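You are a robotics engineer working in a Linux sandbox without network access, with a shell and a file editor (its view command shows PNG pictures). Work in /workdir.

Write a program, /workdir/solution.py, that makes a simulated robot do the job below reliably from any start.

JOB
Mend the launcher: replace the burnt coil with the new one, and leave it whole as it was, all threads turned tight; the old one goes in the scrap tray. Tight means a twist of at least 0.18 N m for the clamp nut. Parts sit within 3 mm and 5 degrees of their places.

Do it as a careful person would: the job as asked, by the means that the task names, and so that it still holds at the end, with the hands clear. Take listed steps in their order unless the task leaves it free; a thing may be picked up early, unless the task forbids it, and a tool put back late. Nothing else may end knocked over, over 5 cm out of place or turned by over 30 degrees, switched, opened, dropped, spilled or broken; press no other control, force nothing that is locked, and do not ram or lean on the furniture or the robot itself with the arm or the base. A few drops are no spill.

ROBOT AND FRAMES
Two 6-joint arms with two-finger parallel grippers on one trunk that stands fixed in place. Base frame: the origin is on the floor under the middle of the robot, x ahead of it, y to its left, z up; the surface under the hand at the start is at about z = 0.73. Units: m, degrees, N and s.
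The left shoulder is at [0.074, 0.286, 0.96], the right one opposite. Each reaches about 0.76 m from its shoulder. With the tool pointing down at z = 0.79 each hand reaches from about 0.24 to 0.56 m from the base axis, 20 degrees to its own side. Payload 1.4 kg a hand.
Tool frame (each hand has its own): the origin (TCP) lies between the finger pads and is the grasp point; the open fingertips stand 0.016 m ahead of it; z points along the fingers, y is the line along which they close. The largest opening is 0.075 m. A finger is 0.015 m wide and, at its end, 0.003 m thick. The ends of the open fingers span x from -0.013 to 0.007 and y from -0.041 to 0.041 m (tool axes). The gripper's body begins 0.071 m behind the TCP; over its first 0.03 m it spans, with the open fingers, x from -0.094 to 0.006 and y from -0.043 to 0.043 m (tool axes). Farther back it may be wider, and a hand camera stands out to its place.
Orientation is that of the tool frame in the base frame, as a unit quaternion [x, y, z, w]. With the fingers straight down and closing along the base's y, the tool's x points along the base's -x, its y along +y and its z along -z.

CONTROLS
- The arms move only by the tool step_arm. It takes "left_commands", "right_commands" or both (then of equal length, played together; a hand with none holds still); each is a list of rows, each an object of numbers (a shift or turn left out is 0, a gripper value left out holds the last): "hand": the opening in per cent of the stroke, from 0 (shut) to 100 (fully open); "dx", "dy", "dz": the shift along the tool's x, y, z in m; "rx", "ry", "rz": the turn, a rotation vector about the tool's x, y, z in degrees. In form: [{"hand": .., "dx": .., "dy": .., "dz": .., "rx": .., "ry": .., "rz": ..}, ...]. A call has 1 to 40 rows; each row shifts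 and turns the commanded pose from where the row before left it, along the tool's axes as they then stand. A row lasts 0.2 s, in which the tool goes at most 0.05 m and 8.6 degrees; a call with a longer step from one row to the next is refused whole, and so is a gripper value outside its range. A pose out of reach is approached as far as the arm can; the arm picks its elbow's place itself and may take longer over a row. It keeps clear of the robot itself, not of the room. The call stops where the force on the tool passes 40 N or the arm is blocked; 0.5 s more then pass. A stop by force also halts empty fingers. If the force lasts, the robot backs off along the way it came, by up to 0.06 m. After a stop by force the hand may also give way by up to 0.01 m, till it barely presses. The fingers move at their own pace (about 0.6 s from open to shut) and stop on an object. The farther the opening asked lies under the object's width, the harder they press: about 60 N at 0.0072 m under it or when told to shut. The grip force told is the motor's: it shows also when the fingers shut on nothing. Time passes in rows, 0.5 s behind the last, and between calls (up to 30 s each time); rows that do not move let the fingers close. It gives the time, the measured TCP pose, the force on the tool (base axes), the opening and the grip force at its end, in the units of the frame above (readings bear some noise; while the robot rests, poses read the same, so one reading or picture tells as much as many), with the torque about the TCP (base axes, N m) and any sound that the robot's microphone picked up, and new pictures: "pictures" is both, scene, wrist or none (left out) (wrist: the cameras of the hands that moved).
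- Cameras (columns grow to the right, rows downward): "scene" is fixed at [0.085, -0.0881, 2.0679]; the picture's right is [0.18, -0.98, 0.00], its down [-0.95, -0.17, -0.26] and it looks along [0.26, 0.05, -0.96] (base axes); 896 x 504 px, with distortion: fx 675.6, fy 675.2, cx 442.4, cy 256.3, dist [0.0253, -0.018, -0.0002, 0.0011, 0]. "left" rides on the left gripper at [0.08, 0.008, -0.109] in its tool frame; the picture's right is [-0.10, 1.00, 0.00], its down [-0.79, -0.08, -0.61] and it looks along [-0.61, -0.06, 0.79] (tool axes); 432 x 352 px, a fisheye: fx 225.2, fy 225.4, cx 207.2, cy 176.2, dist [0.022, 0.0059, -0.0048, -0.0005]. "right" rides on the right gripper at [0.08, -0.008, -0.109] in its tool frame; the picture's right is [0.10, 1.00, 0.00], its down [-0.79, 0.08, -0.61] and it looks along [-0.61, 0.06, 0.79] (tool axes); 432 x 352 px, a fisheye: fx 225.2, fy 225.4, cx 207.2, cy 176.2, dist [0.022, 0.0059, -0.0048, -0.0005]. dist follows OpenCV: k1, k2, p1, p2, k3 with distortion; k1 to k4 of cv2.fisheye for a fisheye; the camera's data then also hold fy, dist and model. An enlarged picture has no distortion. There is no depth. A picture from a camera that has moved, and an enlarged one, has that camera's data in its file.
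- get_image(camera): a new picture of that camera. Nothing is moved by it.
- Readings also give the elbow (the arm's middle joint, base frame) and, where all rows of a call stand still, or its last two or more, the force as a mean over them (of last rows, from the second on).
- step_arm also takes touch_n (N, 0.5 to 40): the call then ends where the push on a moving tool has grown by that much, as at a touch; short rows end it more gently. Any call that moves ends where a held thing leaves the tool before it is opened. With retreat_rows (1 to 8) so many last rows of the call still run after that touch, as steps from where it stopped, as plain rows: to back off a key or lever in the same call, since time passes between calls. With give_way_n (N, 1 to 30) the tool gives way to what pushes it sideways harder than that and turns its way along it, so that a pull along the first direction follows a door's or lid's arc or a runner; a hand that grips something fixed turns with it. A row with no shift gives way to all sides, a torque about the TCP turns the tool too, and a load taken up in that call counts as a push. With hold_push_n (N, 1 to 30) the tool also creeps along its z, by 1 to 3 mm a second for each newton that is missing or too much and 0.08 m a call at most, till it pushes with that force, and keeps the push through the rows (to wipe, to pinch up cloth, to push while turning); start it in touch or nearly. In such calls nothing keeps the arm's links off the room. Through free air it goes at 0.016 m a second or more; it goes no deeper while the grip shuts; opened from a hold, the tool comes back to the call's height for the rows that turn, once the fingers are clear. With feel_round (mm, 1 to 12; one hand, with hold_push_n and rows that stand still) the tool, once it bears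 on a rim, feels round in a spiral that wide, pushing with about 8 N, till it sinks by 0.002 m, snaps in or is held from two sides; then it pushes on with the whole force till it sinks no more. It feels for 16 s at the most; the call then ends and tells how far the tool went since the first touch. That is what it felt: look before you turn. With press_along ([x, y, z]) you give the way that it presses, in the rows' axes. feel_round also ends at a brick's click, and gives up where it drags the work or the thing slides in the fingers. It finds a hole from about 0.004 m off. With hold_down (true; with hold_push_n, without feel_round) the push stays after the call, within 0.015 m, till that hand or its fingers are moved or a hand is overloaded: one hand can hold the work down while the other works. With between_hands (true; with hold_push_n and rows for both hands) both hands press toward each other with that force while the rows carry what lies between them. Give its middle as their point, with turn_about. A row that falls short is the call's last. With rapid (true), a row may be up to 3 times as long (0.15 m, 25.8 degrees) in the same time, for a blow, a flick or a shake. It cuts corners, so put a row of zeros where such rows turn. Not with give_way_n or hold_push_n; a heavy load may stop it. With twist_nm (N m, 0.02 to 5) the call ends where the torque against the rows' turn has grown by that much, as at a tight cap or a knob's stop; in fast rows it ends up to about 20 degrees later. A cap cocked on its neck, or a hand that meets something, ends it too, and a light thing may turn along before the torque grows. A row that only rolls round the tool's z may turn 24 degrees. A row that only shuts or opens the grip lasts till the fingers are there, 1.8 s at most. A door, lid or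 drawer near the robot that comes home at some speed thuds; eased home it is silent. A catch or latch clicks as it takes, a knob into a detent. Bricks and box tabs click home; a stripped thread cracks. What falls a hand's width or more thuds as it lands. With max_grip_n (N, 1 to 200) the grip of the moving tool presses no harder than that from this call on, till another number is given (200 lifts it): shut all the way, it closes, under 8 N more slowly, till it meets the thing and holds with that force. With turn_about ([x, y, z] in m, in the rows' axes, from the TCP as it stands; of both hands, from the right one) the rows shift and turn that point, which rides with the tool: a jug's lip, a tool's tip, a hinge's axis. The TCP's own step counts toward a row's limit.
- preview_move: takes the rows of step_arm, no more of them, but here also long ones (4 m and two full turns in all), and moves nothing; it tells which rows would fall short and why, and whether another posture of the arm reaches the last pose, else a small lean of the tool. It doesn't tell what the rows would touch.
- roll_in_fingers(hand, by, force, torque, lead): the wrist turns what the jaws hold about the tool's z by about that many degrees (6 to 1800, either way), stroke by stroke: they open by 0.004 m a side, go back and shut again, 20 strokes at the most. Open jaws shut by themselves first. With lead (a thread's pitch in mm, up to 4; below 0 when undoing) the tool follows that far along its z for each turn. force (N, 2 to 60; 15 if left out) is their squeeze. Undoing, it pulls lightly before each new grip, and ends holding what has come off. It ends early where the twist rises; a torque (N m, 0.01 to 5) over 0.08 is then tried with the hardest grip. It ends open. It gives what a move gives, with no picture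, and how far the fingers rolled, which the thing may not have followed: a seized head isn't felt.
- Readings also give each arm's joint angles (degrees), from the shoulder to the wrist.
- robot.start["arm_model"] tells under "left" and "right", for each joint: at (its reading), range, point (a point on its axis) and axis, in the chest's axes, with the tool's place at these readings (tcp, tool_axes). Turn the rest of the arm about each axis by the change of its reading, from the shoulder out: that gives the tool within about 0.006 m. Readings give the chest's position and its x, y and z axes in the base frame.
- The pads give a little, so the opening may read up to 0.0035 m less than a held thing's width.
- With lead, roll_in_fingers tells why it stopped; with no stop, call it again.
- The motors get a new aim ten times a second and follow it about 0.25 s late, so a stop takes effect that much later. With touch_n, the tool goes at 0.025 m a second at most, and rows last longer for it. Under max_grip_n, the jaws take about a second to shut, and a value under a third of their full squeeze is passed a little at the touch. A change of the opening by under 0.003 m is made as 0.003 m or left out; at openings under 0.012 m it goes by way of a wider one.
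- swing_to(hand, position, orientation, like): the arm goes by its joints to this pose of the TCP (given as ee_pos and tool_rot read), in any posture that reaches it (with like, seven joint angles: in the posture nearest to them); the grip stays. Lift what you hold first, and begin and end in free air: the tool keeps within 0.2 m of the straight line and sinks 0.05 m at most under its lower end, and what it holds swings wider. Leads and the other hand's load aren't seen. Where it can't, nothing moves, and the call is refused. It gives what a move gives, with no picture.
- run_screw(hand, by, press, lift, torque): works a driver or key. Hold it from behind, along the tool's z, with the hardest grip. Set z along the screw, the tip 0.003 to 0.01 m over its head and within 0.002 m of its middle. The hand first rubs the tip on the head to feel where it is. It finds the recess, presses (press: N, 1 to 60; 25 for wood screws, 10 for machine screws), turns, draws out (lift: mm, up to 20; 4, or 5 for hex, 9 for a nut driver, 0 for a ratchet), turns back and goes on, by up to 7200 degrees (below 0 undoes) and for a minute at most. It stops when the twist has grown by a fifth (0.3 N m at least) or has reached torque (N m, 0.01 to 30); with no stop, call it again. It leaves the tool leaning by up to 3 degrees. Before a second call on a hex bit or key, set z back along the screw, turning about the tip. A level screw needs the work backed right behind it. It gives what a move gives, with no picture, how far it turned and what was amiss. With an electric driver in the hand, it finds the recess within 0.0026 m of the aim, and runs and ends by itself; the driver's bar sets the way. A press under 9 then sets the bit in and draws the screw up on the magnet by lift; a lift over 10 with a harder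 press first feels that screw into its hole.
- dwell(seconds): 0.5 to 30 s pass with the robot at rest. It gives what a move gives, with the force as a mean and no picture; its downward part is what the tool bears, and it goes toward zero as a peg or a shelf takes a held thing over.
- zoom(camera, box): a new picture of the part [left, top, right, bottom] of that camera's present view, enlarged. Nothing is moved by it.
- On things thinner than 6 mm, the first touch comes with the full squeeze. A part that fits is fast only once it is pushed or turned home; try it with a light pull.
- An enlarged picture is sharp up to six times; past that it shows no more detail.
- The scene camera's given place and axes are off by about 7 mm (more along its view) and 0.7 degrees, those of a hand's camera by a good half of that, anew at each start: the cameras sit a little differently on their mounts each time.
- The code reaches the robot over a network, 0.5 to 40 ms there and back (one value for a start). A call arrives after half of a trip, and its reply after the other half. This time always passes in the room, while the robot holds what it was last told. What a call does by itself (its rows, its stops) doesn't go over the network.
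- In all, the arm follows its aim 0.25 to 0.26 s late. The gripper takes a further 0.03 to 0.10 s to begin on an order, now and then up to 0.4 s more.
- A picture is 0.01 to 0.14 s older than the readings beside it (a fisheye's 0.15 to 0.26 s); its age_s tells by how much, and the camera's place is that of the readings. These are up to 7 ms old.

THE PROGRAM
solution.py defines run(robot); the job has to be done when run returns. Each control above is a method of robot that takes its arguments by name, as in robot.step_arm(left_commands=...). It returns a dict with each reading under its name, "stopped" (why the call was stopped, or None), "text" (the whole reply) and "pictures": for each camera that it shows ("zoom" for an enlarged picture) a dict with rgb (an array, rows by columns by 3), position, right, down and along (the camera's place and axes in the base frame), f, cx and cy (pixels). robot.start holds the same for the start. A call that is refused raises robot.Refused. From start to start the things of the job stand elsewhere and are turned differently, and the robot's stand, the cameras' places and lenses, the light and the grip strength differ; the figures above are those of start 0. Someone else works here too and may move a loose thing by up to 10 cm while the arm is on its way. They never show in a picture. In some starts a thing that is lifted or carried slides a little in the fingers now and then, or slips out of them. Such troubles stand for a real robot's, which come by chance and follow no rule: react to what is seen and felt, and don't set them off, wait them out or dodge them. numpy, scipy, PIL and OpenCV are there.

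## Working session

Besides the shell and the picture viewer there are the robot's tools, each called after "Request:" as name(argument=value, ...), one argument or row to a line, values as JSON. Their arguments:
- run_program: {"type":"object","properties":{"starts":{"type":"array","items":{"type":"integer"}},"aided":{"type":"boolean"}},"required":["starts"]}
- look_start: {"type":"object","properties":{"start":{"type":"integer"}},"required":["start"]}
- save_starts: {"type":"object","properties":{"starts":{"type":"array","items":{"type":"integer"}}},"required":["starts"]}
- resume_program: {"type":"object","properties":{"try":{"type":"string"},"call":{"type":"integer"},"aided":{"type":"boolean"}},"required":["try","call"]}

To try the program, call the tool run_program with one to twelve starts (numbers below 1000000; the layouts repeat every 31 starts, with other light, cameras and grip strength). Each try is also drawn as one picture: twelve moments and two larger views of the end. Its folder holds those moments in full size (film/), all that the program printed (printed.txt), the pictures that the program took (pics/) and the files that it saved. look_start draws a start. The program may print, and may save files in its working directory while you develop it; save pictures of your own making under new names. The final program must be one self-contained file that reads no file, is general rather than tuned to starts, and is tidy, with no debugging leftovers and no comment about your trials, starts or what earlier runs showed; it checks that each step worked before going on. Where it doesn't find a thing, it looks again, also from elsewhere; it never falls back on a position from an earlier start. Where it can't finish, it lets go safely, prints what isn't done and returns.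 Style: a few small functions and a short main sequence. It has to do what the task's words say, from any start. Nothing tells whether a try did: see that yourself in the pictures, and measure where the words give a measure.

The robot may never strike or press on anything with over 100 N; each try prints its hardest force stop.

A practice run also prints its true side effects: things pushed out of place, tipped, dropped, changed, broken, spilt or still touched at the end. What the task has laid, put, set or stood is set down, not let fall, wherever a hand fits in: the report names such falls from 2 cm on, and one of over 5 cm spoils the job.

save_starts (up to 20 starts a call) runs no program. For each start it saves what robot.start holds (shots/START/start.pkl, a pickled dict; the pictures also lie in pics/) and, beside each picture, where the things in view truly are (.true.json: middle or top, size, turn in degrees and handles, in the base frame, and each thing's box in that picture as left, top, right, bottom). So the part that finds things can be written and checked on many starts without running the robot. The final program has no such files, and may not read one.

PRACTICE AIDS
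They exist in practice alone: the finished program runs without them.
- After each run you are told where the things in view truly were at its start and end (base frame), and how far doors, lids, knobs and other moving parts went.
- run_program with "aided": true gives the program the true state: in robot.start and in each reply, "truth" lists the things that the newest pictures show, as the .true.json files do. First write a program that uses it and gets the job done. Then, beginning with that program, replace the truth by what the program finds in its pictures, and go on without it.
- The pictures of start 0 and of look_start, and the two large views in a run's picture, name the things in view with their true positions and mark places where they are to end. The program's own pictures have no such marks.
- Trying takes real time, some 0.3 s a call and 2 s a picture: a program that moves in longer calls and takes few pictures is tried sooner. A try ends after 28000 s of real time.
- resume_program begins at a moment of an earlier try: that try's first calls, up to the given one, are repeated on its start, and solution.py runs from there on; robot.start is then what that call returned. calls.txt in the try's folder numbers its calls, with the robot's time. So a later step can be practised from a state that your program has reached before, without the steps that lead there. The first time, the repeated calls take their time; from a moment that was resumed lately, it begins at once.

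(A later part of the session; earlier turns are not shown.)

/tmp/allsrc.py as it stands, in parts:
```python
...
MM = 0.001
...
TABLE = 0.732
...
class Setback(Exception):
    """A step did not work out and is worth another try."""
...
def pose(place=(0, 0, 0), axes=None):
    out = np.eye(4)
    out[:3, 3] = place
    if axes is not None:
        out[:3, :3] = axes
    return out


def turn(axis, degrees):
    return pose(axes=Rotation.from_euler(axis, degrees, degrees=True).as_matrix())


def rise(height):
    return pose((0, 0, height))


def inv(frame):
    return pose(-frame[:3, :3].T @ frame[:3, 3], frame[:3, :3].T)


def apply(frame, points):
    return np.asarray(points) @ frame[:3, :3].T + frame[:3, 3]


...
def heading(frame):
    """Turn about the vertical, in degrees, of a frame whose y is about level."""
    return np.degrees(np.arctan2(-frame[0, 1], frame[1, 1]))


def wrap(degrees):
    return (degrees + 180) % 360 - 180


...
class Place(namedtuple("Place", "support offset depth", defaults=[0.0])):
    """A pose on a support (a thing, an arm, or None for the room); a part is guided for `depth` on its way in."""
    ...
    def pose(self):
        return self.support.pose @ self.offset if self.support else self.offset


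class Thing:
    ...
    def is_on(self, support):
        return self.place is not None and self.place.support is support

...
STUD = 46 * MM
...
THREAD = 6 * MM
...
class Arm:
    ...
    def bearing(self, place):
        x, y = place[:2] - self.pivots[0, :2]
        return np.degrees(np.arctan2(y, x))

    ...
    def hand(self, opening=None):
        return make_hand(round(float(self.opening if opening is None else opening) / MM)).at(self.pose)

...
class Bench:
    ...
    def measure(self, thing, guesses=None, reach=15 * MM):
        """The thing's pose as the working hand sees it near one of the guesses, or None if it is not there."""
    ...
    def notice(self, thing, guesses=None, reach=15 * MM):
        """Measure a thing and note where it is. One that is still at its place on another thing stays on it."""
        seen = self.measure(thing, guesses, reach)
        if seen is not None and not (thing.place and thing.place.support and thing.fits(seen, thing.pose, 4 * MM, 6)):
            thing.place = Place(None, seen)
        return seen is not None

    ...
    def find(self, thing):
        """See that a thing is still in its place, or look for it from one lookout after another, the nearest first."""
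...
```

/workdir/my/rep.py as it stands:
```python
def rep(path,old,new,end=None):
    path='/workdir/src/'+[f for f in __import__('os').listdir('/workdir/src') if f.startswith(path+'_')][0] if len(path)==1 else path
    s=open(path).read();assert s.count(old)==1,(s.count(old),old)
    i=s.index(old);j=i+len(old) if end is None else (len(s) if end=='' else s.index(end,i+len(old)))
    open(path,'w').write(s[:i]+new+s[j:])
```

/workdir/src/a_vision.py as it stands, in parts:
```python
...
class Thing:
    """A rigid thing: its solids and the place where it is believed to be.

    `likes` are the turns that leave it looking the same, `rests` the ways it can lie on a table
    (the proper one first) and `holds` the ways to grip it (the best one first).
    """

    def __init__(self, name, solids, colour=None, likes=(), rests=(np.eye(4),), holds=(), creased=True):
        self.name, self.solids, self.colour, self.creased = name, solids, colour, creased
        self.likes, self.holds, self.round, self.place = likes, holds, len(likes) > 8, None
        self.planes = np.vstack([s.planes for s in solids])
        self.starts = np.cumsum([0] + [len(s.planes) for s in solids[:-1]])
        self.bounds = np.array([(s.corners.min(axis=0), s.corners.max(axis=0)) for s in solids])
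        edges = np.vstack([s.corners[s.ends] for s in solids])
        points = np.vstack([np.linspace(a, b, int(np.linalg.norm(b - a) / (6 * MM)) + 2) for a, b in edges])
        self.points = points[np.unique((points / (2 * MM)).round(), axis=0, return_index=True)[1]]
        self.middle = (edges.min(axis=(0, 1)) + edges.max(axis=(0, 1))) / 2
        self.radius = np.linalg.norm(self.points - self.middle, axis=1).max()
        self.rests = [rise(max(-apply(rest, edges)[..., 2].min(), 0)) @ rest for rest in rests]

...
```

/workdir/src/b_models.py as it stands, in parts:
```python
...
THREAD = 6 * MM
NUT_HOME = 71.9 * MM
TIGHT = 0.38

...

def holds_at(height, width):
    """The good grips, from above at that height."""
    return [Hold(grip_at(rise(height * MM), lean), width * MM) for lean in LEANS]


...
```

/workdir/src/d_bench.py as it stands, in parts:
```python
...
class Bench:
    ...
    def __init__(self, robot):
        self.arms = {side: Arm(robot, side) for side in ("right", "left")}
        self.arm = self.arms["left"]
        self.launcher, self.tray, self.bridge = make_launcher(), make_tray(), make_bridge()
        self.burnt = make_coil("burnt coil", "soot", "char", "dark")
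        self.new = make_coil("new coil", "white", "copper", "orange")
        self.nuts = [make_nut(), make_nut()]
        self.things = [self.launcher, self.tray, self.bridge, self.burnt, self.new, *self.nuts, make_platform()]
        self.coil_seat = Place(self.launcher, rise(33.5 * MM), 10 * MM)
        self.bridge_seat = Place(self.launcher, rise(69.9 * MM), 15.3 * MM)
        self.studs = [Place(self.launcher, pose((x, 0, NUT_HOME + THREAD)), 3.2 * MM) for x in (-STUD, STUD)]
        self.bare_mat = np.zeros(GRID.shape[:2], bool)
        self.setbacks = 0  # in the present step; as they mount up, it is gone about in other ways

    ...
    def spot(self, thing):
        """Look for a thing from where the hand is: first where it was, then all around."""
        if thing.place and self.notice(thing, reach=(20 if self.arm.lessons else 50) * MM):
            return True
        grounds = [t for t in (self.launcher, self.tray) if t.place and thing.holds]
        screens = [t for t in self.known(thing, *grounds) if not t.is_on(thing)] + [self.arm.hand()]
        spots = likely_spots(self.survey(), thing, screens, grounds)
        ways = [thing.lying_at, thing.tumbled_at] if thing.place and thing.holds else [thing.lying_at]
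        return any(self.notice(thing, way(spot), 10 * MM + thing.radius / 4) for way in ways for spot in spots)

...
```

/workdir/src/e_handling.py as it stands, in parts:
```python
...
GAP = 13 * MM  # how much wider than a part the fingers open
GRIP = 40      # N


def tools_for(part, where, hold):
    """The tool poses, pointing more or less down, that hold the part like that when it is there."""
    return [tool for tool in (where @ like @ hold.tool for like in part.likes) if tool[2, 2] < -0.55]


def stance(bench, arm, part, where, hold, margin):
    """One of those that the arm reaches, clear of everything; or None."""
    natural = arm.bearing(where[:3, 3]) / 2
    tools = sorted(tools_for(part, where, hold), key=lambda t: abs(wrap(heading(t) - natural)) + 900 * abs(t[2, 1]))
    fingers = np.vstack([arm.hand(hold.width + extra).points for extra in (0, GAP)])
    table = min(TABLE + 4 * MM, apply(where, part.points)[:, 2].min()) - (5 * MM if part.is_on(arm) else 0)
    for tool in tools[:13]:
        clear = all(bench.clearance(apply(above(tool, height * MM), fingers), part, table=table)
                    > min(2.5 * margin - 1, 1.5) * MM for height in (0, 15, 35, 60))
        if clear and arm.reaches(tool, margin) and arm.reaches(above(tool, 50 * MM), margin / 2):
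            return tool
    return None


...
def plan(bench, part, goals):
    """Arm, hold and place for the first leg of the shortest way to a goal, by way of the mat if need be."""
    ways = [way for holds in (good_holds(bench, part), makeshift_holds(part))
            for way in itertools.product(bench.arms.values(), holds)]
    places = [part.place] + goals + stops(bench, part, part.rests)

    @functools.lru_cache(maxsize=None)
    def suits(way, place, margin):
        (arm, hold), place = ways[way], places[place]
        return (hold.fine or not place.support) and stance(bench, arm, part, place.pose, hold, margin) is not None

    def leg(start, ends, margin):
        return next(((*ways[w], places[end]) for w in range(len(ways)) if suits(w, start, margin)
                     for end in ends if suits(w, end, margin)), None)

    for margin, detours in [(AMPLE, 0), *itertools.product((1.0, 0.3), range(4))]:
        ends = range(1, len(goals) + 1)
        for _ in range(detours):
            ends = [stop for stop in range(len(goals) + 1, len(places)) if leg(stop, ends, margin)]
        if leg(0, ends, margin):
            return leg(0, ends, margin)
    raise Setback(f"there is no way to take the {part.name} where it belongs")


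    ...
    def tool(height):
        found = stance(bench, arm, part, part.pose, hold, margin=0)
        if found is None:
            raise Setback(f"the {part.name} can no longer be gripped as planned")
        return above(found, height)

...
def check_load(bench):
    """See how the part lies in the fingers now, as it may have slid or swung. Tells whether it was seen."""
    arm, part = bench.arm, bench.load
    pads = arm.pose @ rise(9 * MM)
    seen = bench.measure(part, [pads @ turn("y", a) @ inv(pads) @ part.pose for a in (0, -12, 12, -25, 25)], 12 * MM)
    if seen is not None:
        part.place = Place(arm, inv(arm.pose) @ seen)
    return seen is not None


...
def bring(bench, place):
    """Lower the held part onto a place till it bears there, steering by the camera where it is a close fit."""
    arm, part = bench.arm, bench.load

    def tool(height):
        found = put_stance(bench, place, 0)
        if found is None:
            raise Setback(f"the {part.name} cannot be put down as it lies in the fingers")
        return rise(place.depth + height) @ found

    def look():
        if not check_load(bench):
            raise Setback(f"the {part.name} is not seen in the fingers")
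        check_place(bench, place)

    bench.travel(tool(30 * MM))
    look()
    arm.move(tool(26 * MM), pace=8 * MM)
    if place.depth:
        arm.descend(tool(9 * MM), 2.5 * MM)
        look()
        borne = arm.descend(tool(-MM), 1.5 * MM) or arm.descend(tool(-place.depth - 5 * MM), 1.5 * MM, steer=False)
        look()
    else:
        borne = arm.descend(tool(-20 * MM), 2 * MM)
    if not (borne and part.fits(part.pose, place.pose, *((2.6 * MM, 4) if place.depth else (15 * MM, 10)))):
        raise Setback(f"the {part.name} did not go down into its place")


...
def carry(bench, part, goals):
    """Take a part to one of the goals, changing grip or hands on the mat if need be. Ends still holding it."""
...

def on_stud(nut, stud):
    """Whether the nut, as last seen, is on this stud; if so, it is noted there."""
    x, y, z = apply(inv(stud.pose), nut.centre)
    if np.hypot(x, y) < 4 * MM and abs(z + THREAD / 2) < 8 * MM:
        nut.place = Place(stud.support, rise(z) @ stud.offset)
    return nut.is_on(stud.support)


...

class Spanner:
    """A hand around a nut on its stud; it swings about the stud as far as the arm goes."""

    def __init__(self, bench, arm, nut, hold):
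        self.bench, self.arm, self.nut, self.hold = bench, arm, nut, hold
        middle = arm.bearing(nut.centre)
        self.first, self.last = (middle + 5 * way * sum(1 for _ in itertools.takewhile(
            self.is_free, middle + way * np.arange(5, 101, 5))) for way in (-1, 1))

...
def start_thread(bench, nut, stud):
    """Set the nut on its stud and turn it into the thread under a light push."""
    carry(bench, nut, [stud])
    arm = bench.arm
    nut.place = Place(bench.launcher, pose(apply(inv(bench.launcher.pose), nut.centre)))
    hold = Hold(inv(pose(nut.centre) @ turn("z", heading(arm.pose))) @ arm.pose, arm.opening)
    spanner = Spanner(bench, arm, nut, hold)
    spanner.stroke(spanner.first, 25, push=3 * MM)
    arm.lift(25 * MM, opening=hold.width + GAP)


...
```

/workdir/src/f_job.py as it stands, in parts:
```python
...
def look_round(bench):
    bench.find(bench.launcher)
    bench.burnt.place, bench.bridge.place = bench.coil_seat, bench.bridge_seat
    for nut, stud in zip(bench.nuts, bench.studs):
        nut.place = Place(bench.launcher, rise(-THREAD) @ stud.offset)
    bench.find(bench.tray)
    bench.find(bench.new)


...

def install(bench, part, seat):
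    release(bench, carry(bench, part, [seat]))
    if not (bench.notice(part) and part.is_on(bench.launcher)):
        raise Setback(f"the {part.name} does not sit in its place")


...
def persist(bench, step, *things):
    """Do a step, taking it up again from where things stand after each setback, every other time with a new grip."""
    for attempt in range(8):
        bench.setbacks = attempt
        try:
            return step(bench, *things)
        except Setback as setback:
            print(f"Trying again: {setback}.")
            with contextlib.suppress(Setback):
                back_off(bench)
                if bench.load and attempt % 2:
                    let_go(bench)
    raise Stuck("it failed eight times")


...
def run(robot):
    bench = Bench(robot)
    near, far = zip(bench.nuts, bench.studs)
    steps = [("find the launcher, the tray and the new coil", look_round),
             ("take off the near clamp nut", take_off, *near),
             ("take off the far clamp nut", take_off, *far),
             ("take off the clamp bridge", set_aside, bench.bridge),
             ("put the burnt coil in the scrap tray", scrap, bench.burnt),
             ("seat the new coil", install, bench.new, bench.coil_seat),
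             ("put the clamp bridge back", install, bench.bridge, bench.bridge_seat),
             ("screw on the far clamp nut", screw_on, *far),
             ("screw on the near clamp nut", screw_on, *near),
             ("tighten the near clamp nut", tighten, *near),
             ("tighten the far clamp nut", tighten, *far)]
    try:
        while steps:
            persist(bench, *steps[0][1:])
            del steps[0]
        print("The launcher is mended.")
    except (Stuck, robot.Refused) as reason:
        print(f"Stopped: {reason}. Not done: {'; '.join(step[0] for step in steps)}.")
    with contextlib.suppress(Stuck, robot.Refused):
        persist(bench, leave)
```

```bash
cd /workdir; cat my/rep.py; cat my/dbg.py | head -80; cat my/drop.py; cat my/pl.py; cat my/pl2.py; cat my/st.py; cat my/build.sh
```

```text
def rep(path,old,new,end=None):
    path='/workdir/src/'+[f for f in __import__('os').listdir('/workdir/src') if f.startswith(path+'_')][0] if len(path)==1 else path
    s=open(path).read();assert s.count(old)==1,(s.count(old),old)
    i=s.index(old);j=i+len(old) if end is None else (len(s) if end=='' else s.index(end,i+len(old)))
    open(path,'w').write(s[:i]+new+s[j:])


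# ---- development logging
import pickle, time, traceback, builtins
np.set_printoptions(precision=2,suppress=True,linewidth=220)
LOG=[];ST={}
_f=open('log.txt','w')
def say(*a):
    builtins.print(*a,file=_f);_f.flush()
def print(*a):
    builtins.print(*a);say('PRINT',f"[{ST['r'].n}]",*a)
def mmdeg(v): return np.round(v/np.repeat([MM,DEG],3),1)
def ps(P): return f"{np.round((P[:3,3]-[0,0,TABLE])*1e3,1)} h={heading(P):.0f} tilt={np.degrees(np.arccos(np.clip(P[2,2],-1,1))):.1f}"
class Spy:
    def __init__(s,r): s.r=r;s.n=0;s.start=r.start;s.Refused=r.Refused;s.truth=r.start.get('truth')
    def __getattr__(s,k):
        def call(**a):
            o=getattr(s.r,k)(**a);s.n+=1
            if k=='step_arm': s.reply=o
            if o.get('truth'): s.truth=o['truth']
            if k!='step_arm' and 'sound' in o.get('text','').lower(): say('SOUND',o['text'][-300:])
            return o
        return call
_play=Arm.play
def play(self,aims,opening=None,**o):
    want=aims[-1] if aims else self.aim
    try: return _play(self,aims,opening,**o)
    finally:
        r=self.robot.reply
        say(f"   [{self.robot.n}] {self.side[0]} t={r['t']:.0f} n={len(aims)} p={np.round((self.pose[:3,3]-[0,0,TABLE])*1e3,1)} h={heading(self.pose):.0f} lag={mmdeg(difference(self.read,want))} f={self.force} m={self.moment} w={self.opening*1e3:.1f} g={r[self.side+'_grasp_force']} {r['stopped'] or ''}",*[l for l in r['text'].split('\n') if not l.startswith(('t:','left_','right_','chest','stopped')) and 'joints allow' not in l])
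Arm.play=play
_rs=Arm.restate
def restate(self):
    p=self.read;n=self.robot.n;_rs(self);say(f"   [{self.robot.n}] sync moved={mmdeg(difference(self.read,p))[:3]} lag={mmdeg(difference(self.read,self.aim))[:3]}"+(' SKIPPED' if n==self.robot.n else ''))
Arm.restate=restate
_rec=recognise
def recognise(view,thing,guesses,others,reach,carried=(),**k):
    t0=time.process_time();f=_rec(view,thing,guesses,others,reach,carried,**k);r=ST['r'];a=ST['b'].arm
    tr=[(t['centre'],t['yaw'],t['tilt']) for t in r.truth or [] if t['name'].startswith(thing.name) and 'centre' in t]
    say(f"  see[{r.n}] {thing.name} {f.share:.2f} g={len(guesses)} d={mmdeg(difference(f.pose,guesses[0]))} at {ps(f.pose)} f={view.f:.0f} {time.process_time()-t0:.1f}s",tr or '')
    LOG.append(dict(kind='see',n=r.n,name=thing.name,jpg=cv2.imencode('.png',view.rgb.clip(0,255).astype(np.uint8))[1],f=view.f,c=view.centre,pose=view.pose,guesses=guesses,reach=reach,k=k,
        others=[(t.name,t.pose) for t in others],carried=[(t.name,t.place.offset) for t in carried],w=float(a.opening),found=tuple(f),read=a.read,q=a.joints,travel=a.travel,side=a.side,mount=a.mount,truth=tr,held=thing.is_on(a)))
    return f
_ov=Arm.overview
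def overview(self):
    v=_ov(self);LOG.append(dict(kind='wide',n=self.robot.n,name='wide',jpg=cv2.imencode('.png',v.rgb.clip(0,255).astype(np.uint8))[1],f=v.f,c=v.centre,pose=v.pose,others=[(t.name,t.pose) for t in ST['b'].known()+[self.hand()]],carried=[],w=float(self.opening),bare=np.packbits(ST['b'].bare_mat)));say(f'  wide[{self.robot.n}] f={v.f:.0f}');return v
Arm.overview=overview
def _trace(name):
    fn=globals()[name]
    def w(*a,**k):
        say(f"{name}[{ST['r'].n}]",*[x.name if isinstance(x,Thing) else ps(x.pose) if isinstance(x,Place) else x.__name__ if callable(x) else '' for x in a[1:]]);t0=time.process_time()
        o=fn(*a,**k)
        if name=='plan': say(' ->',o[0].side,'hold',[h is o[1] for h in a[1].holds].index(True),ps(o[2].pose),f'{time.process_time()-t0:.1f}s')
        if name=='reach_for_nut': say(' -> spanner',o.arm.side,'hold',[h is o.hold for h in o.nut.holds].index(True),f'{o.first:.0f} {o.last:.0f}')
        if name=='raised': say(f' -> raised {o*1e3:.2f}')
        return o
    w.__name__=name;globals()[name]=w
for _n in 'persist plan approach grasp bring release raised unscrew start_thread back_off let_go reach_for_nut'.split(): _trace(_n)
_binit=Bench.__init__
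def binit(self,robot): _binit(self,robot);ST['b']=self
Bench.__init__=binit
_run=run
def run(robot):
    ST['r']=Spy(robot);LOG.append(dict(kind='start',n=0,name='start',start=robot.start))
    try: _run(ST['r'])
    except BaseException: say(traceback.format_exc());raise
    finally: say('END cpu',time.process_time());pickle.dump(LOG,open('log.pkl','wb'))

# ---- practice: open the fingers on the way, to exercise the recovery
_ga=Spy.__getattr__
def _getattr(s,k):
    call=_ga(s,k)
    if k!='step_arm': return call
    def step(**a):
        b=ST.get('b');rows=a.get('right_commands') or a.get('left_commands')
        if 'rng' not in ST: ST['rng']=np.random.default_rng(int(s.start['pictures']['right']['rgb'].sum()));ST['done']=set()
        key=(ST.get('step'),)
        if b and b.load and len(rows)>=7 and key not in ST['done']:
            ST['done'].add(key)
            if ST['rng'].random()<.5:
                i=int(ST['rng'].integers(1,min(len(rows)-3,12)));rows[i]['hand']=min(100.,float(b.arm.opening+.014)/.00075);rows+=[{},{}];rows[min(i+4,len(rows)-1)]['hand']=0;del rows[40:]
                print('DROP',b.load.name,i,len(rows))
        return call(**a)
    return step
Spy.__getattr__=_getattr
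_persist=persist
def persist(bench,step,*t):
    ST['step']=ST.get('step',0)+1;return _persist(bench,step,*t)
from ld import *
from lay import layout
def ps(P): return f"({P[0,3]:.2f},{P[1,3]:.2f}) h{heading(P):.0f} t{np.degrees(np.arccos(np.clip(P[2,2],-1,1))):.0f}"
def mk(s):
    T=layout(s);b=Bench(Fake(s));L=T['launcher base']['centre']
    b.launcher.place=Place(None,on_table(L))
    b.burnt.place,b.bridge.place=b.coil_seat,b.bridge_seat
    for n,st in zip(b.nuts,b.studs): n.place=Place(b.launcher,rise(-THREAD)@st.offset)
    if 'new coil' not in T or 'scrap tray' not in T: return None
    b.new.place=Place(None,on_table(T['new coil']['centre'],T['new coil']['yaw']+90)@b.new.rests[0])
    b.tray.place=Place(None,on_table(T['scrap tray']['centre'],T['scrap tray']['yaw']))
    b.bare_mat=(GRID[...,0]>.18)&(GRID[...,0]<L[0]+.12)&(GRID[...,1]>L[1]-.25)&(GRID[...,1]<L[1]+.31)
    return b
def go(b,part,goals):
    out=[]
    for _ in range(6):
        try: arm,hold,place=plan(b,part,goals)
        except Setback: return ' '.join(out)+' NOWAY'
        out.append(f"{arm.side[0]}{[h is hold for h in part.holds].index(True)}>"+(ps(place.pose) if not place.support else 'G'))
        part.place=place
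        if any(place is g for g in goals): break
    return ' '.join(out)
if __name__=='__main__':
  for s in range(31):
    b=mk(s)
    if not b: continue
    t0=time.time();r=[]
    for p in b.nuts+[b.bridge]: r.append(go(b,p,stops(b,p,p.rests[:1])))
    tray=b.tray
    floor = [inv(tray.pose) @ pose(tray.pose[:3, 3]) @ turn("z", degrees) @ pose((x, 0, 4 * MM)) for x in (0, -10 * MM) for degrees in (20, 45, -10, -45, 80)]
    r.append(go(b,b.burnt,[Place(tray, spot @ b.burnt.rests[0]) for spot in floor]))
    r.append(go(b,b.new,[b.coil_seat]));r.append(go(b,b.bridge,[b.bridge_seat]))
    for i in (1,0): r.append(go(b,b.nuts[i],[b.studs[i]]))
    print(s,ps(b.launcher.pose)[:12],' | '.join(r).replace(' t0',''),f'{time.time()-t0:.0f}s')
from pl import *
rng=np.random.default_rng(int(sys.argv[1]))
bad=0
for i in range(int(sys.argv[2])):
    s=rng.integers(31);b=mk(s)
    for p in b.nuts+[b.bridge]: go(b,p,stops(b,p,p.rests[:1]))
    b.burnt.place=Place(b.tray,rise(4*MM)@b.burnt.rests[0])
    k=rng.integers(3);part,goal=[(b.new,b.coil_seat),(b.bridge,b.bridge_seat),(b.nuts[1],b.studs[1])][k]
    if k>0: b.new.place=b.coil_seat
    if k>1: b.bridge.place=b.bridge_seat
    r=rng.integers(len(part.rests));c=part.centre
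    while 1:
        a=rng.uniform(0,7);P=on_table(c[:2]+rng.uniform(.04,.1)*np.array([np.cos(a),np.sin(a)]),rng.uniform(-180,180))@part.rests[r]
        if min(t.gap(apply(P,part.points)) for t in b.known(part))>5*MM: break
    part.place=Place(None,P);t0=time.time();o=go(b,part,[goal]);bad+='NOWAY' in o
    if 'NOWAY' in o or i<10: print(s,part.name,r,ps(P),':',o,f'{time.time()-t0:.0f}s')
print(bad)
# rebuilds the bench at a logged sighting: b,part,e = state(run,n)
from v import *
def state(r,n):
    L=load(r);rob=Fake(0);rob.start=L[0]['start'];b=Bench(rob)
    for e in L[1:]:
        if e['n']>n: break
        if e['kind']=='wide': b.bare_mat=np.unpackbits(e['bare'])[:b.bare_mat.size].reshape(b.bare_mat.shape).astype(bool);continue
        a=b.arm=b.arms[e['side']];a.read,a.joints,a.travel,a.mount,a.opening=e['read'],e['q'],e['travel'],e['mount'],e['w'];a.pose=displaced(a.read,a.error(a.joints));last=e
        if e['name']=='launcher' and e['found'][1]>=.64: b.take_bearings(Fit(a.pose@a.mount@inv(e['pose'])@e['found'][0],*e['found'][1:]))
    e=last;free=list(b.things)
    for name,P in [(e['name'],e['found'][0])]+e['others']:
        t=next((t for t in free if t.name==name),None)
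        if t: free.remove(t);t.place=Place(None,t.squared(P))
    return b,next(t for t in b.things if t.name==e['name']),e
def why(b,arm,part,hold):
    F=np.vstack([arm.hand(hold.width+x).points for x in (0,GAP)])
    for tool in tools_for(part,part.pose,hold):
        q,ok=arm.solve(tool)
        if ok: print('  h',round(heading(tool)),'q',np.degrees(q).round(),'lim',np.degrees(np.abs(arm.limits.T-q).min()).round(1),'up',arm.reaches(above(tool,.05),0),'table',((apply(tool,F)[:,2].min()-apply(part.pose,part.points)[:,2].min())*1e3).round(1),[(t.name,round(g*1e3,1)) for t in b.known(part) for g in [t.gap(apply(tool,F))] if g<.005])
#!/bin/bash
cd /workdir
if [ -z "$1" ]; then cat src/[a-z]_*.py > solution.py; else cat src/[a-z]_*.py my/dbg.py "$@" > solution.py; fi
python3 -m py_compile solution.py; rm -rf __pycache__
```

```bash
cd /workdir; cp -r src old/src_1700; cd my; PYTHONPATH=.:$PYTHONPATH python3 - <<'E'
from rep import rep
rep('a','''        self.likes, self.holds, self.round, self.place = likes, holds, len(likes) > 8, None
''','''        self.likes, self.holds, self.round = likes, holds, len(likes) > 8
        self.place = self.seat = None
''')
rep('a','''    """A rigid thing: its solids and the place where it is believed to be.
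''','''    """A rigid thing: its solids, the place where it is believed to be and, for a part, its seat in the launcher.
''')
rep('b','''def holds_at(height, width):''','''def swung(tool, degrees):
    """The tool pose, turned about the line through its pads."""
    return tool @ rise(9 * MM) @ turn("y", degrees) @ rise(-9 * MM)


def holds_at(height, width):''')
rep('b','NUT_HOME = 71.9 * MM\n','')
rep('d','''        self.coil_seat =''','''        self.burnt.seat = self.new.seat = Place(self.launcher, rise(33.5 * MM), 10 * MM)
        self.bridge.seat = Place(self.launcher, rise(69.9 * MM), 15.3 * MM)
        for nut, x in zip(self.nuts, (-STUD, STUD)):
            nut.seat = Place(self.launcher, pose((x, 0, 71.9 * MM)))
''','        self.bare_mat = np.zeros')
rep('d','''first where it was, then all around."""''','''where it was, in its seat, then all around."""
        if thing.place and (self.notice(thing, reach=(20 if self.arm.lessons else 50) * MM)
                            or thing.seat and self.notice(thing, [thing.seat.pose])):
''','            return True\n        grounds')
rep('e','def tools_for(part, where, hold):','''def tools_for(part, where, hold, askew=0):
    """The tool poses, pointing more or less down, that hold the part like that when it is there.

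    To keep the hand off the table the part may be `askew` by so many degrees; set down, it rights itself.
    """
    tools = [where @ like @ hold.tool for like in part.likes]
    leans = np.degrees([np.arctan2(tool[2, 0], -tool[2, 2]) for tool in tools])
    tools = map(swung, tools, np.clip(np.clip(leans, -35, 35) - leans, -askew, askew))
    return [tool for tool in tools if tool[2, 2] < -0.7]


def stance(bench, arm, part, where, hold, margin, askew=0):
    """One of those that the arm reaches, clear of everything; or None."""
    natural = arm.bearing(where[:3, 3]) / 2
    tools = sorted(tools_for(part, where, hold, askew),
                   key=lambda tool: abs(wrap(heading(tool) - natural)) + 900 * abs(tool[2, 1]))
    fingers = np.vstack([arm.hand(hold.width + extra).points for extra in (0, GAP)])
    table = min(TABLE + 4 * MM, apply(where, part.points)[:, 2].min()) - 5 * MM * (part.is_on(arm) or margin == 0)
''','    for tool in tools[:13]:')
rep('e','''GRIP = 40      # N
''','''GRIP = 40      # N
ASKEW = 20     # degrees by which a part may be tipped as it is set down on the mat
''')
rep('e','    def suits(way, place, margin):','''    def suits(way, place, margin, askew):
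        (arm, hold), place = ways[way], places[place]
        if place.support:
            return hold.fine and stance(bench, arm, part, place.pose, hold, margin) is not None
        return stance(bench, arm, part, place.pose, hold, margin, askew) is not None

    def leg(start, ends, margin):
        return next(((*ways[w], places[end]) for w in range(len(ways)) if suits(w, start, margin, 0)
                     for end in ends if suits(w, end, margin, ASKEW)), None)

''','    for margin, detours in')
rep('e','''    pads = arm.pose @ rise(9 * MM)
''','''    seen = bench.measure(part, [swung(arm.pose, a) @ part.place.offset for a in (0, -12, 12, -25, 25)], 12 * MM)
''','    if seen is not None:\n        part.place = Place(arm')
rep('e','place.pose, hold, margin)\n\n\ndef bring','place.pose, hold, margin, 0 if place.support else ASKEW)\n\n\ndef bring')
rep('e','(15 * MM, 10)))):','(18 * MM, ASKEW + 8)))):')
rep('e','def on_stud(nut, stud):','''def on_stud(nut):
    """Whether the nut, as last seen, is on its stud; if so, it is noted there."""
    x, y, z = apply(inv(nut.seat.pose), nut.centre)
    if np.hypot(x, y) < 4 * MM and abs(z - THREAD / 2) < 8 * MM:
        nut.place = Place(nut.seat.support, rise(z) @ nut.seat.offset)
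    return nut.is_on(nut.seat.support)


def raised(bench, nut):
    """Look how far the nut stands over its seat."""
    bench.notice(bench.launcher)
    nut.place = Place(None, nut.pose)
    if not (bench.notice(nut, [nut.pose], 10 * MM) and on_stud(nut)):
        raise Setback("the clamp nut is not seen on its stud")
    return (nut.pose - nut.seat.pose)[2, 3]


''','class Spanner')
import re
p='/workdir/src/e_handling.py';s=open(p).read().replace('nut, stud)','nut)').replace('carry(bench, nut, [stud])','carry(bench, nut, [Place(bench.launcher, rise(THREAD) @ nut.seat.offset, 3.2 * MM)])');open(p,'w').write(s)
rep('f','    bench.burnt.place, bench.bridge.place','''    for part in (bench.burnt, bench.bridge, *bench.nuts):
        part.place = part.seat
''','    bench.find(bench.tray)')
p='/workdir/src/f_job.py';s=open(p).read().replace('nut, stud)','nut)').replace('part, seat):','part):').replace('[seat]','[part.seat]').replace('zip(bench.nuts, bench.studs)','bench.nuts').replace('*near','near').replace('*far','far').replace(', bench.coil_seat','').replace(', bench.bridge_seat','').replace('range(8)','range(12)').replace('eight times','twelve times');open(p,'w').write(s)
p='pl.py';s=open(p).read().replace('''    b.burnt.place,b.bridge.place=b.coil_seat,b.bridge_seat
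    for n,st in zip(b.nuts,b.studs): n.place=Place(b.launcher,rise(-THREAD)@st.offset)
''','''    for t in [b.burnt,b.bridge]+b.nuts: t.place=t.seat
    b.coil_seat,b.bridge_seat=b.new.seat,b.bridge.seat;b.studs=[Place(b.launcher,rise(THREAD)@n.seat.offset,.0032) for n in b.nuts]
''');open(p,'w').write(s)
E
grep -n "stud\b" ../src/*.py | grep -v '"""' ; (PYTHONPATH=.:$PYTHONPATH python3 pl.py > /tmp/pl.txt 2>&1 &  PYTHONPATH=.:$PYTHONPATH python3 pl2.py 1 40 > /tmp/pl2.txt 2>&1; wait); grep -c NOWAY /tmp/pl.txt; head -3 /tmp/pl.txt; cat /tmp/pl2.txt
```

```text
../src/b_models.py:42:    stud = np.vstack([drum(3.05, (56.3, 70.5), sides=12), drum(2.1, [72], sides=12)])
../src/b_models.py:49:        solids += [Solid(corners + (s * STUD / MM, 0, 0), "steel") for corners in (post, stud)]
../src/e_handling.py:237:def on_stud(nut):
../src/e_handling.py:249:    if not (bench.notice(nut, [nut.pose], 10 * MM) and on_stud(nut)):
../src/e_handling.py:250:        raise Setback("the clamp nut is not seen on its stud")
../src/f_job.py:20:    return not bench.load and on_stud(nut)
0
0 (0.46,-0.17) r0>(0.34,-0.20) h-0 | r0>(0.34,-0.14) h-0 | r0>(0.39,-0.35) h-0 | r2>G | l0>(0.34,0.00) h-0 r0>G | r0>G | r0>G | r0>G 8s
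1 (0.51,-0.07) r0>(0.39,-0.10) h-0 | r0>(0.39,-0.16) h-0 | r0>(0.44,-0.25) h-0 | r0>G | r0>G | r0>G | r0>G | r0>G 1s
2 (0.46,-0.17) r0>(0.34,-0.20) h-0 | r0>(0.34,-0.26) h-0 | r0>(0.39,-0.35) h-0 | r0>G | r0>G | r0>G | r0>G | r0>G 1s
14 clamp bridge 2 (0.30,-0.28) h147 t180 : r15>(0.39,-0.30) h-180 t180 r67>(0.39,-0.30) h-0 t90 r57>(0.39,-0.30) h-0 t0 r0>G 20s
29 clamp bridge 1 (0.47,-0.30) h14 t90 : r63>(0.35,0.04) h-0 t0 r0>G 4s
25 new coil 0 (0.30,0.20) h-132 t0 : l0>(0.34,0.00) h-0 t0 r0>G 7s
24 clamp bridge 1 (0.40,-0.15) h90 t90 : r66>(0.39,-0.21) h40 t90 r63>(0.39,-0.20) h-0 t0 r0>G 8s
1 new coil 0 (0.46,0.19) h81 t0 : l2>G 0s
15 new coil 1 (0.27,0.31) h169 t90 : l57>(0.35,0.11) h-0 t0 r0>G 4s
13 clamp bridge 0 (0.36,-0.38) h41 t0 : r0>G 0s
3 clamp nut 2 (0.35,-0.16) h122 t180 : r67>(0.34,0.00) h40 t90 l21>(0.34,0.00) h-0 t0 r0>G 45s
18 clamp bridge 2 (0.42,-0.44) h-65 t180 : r67>(0.39,-0.40) h-0 t90 r63>(0.31,-0.13) h-0 t0 r3>G 12s
15 new coil 1 (0.32,0.22) h109 t90 : l57>(0.35,0.11) h-0 t0 r0>G 4s
0
```

```bash
cd /workdir; my/build.sh my/none.py; python3 -m pyflakes solution.py 2>/dev/null | head
```

```text
(no output)
```

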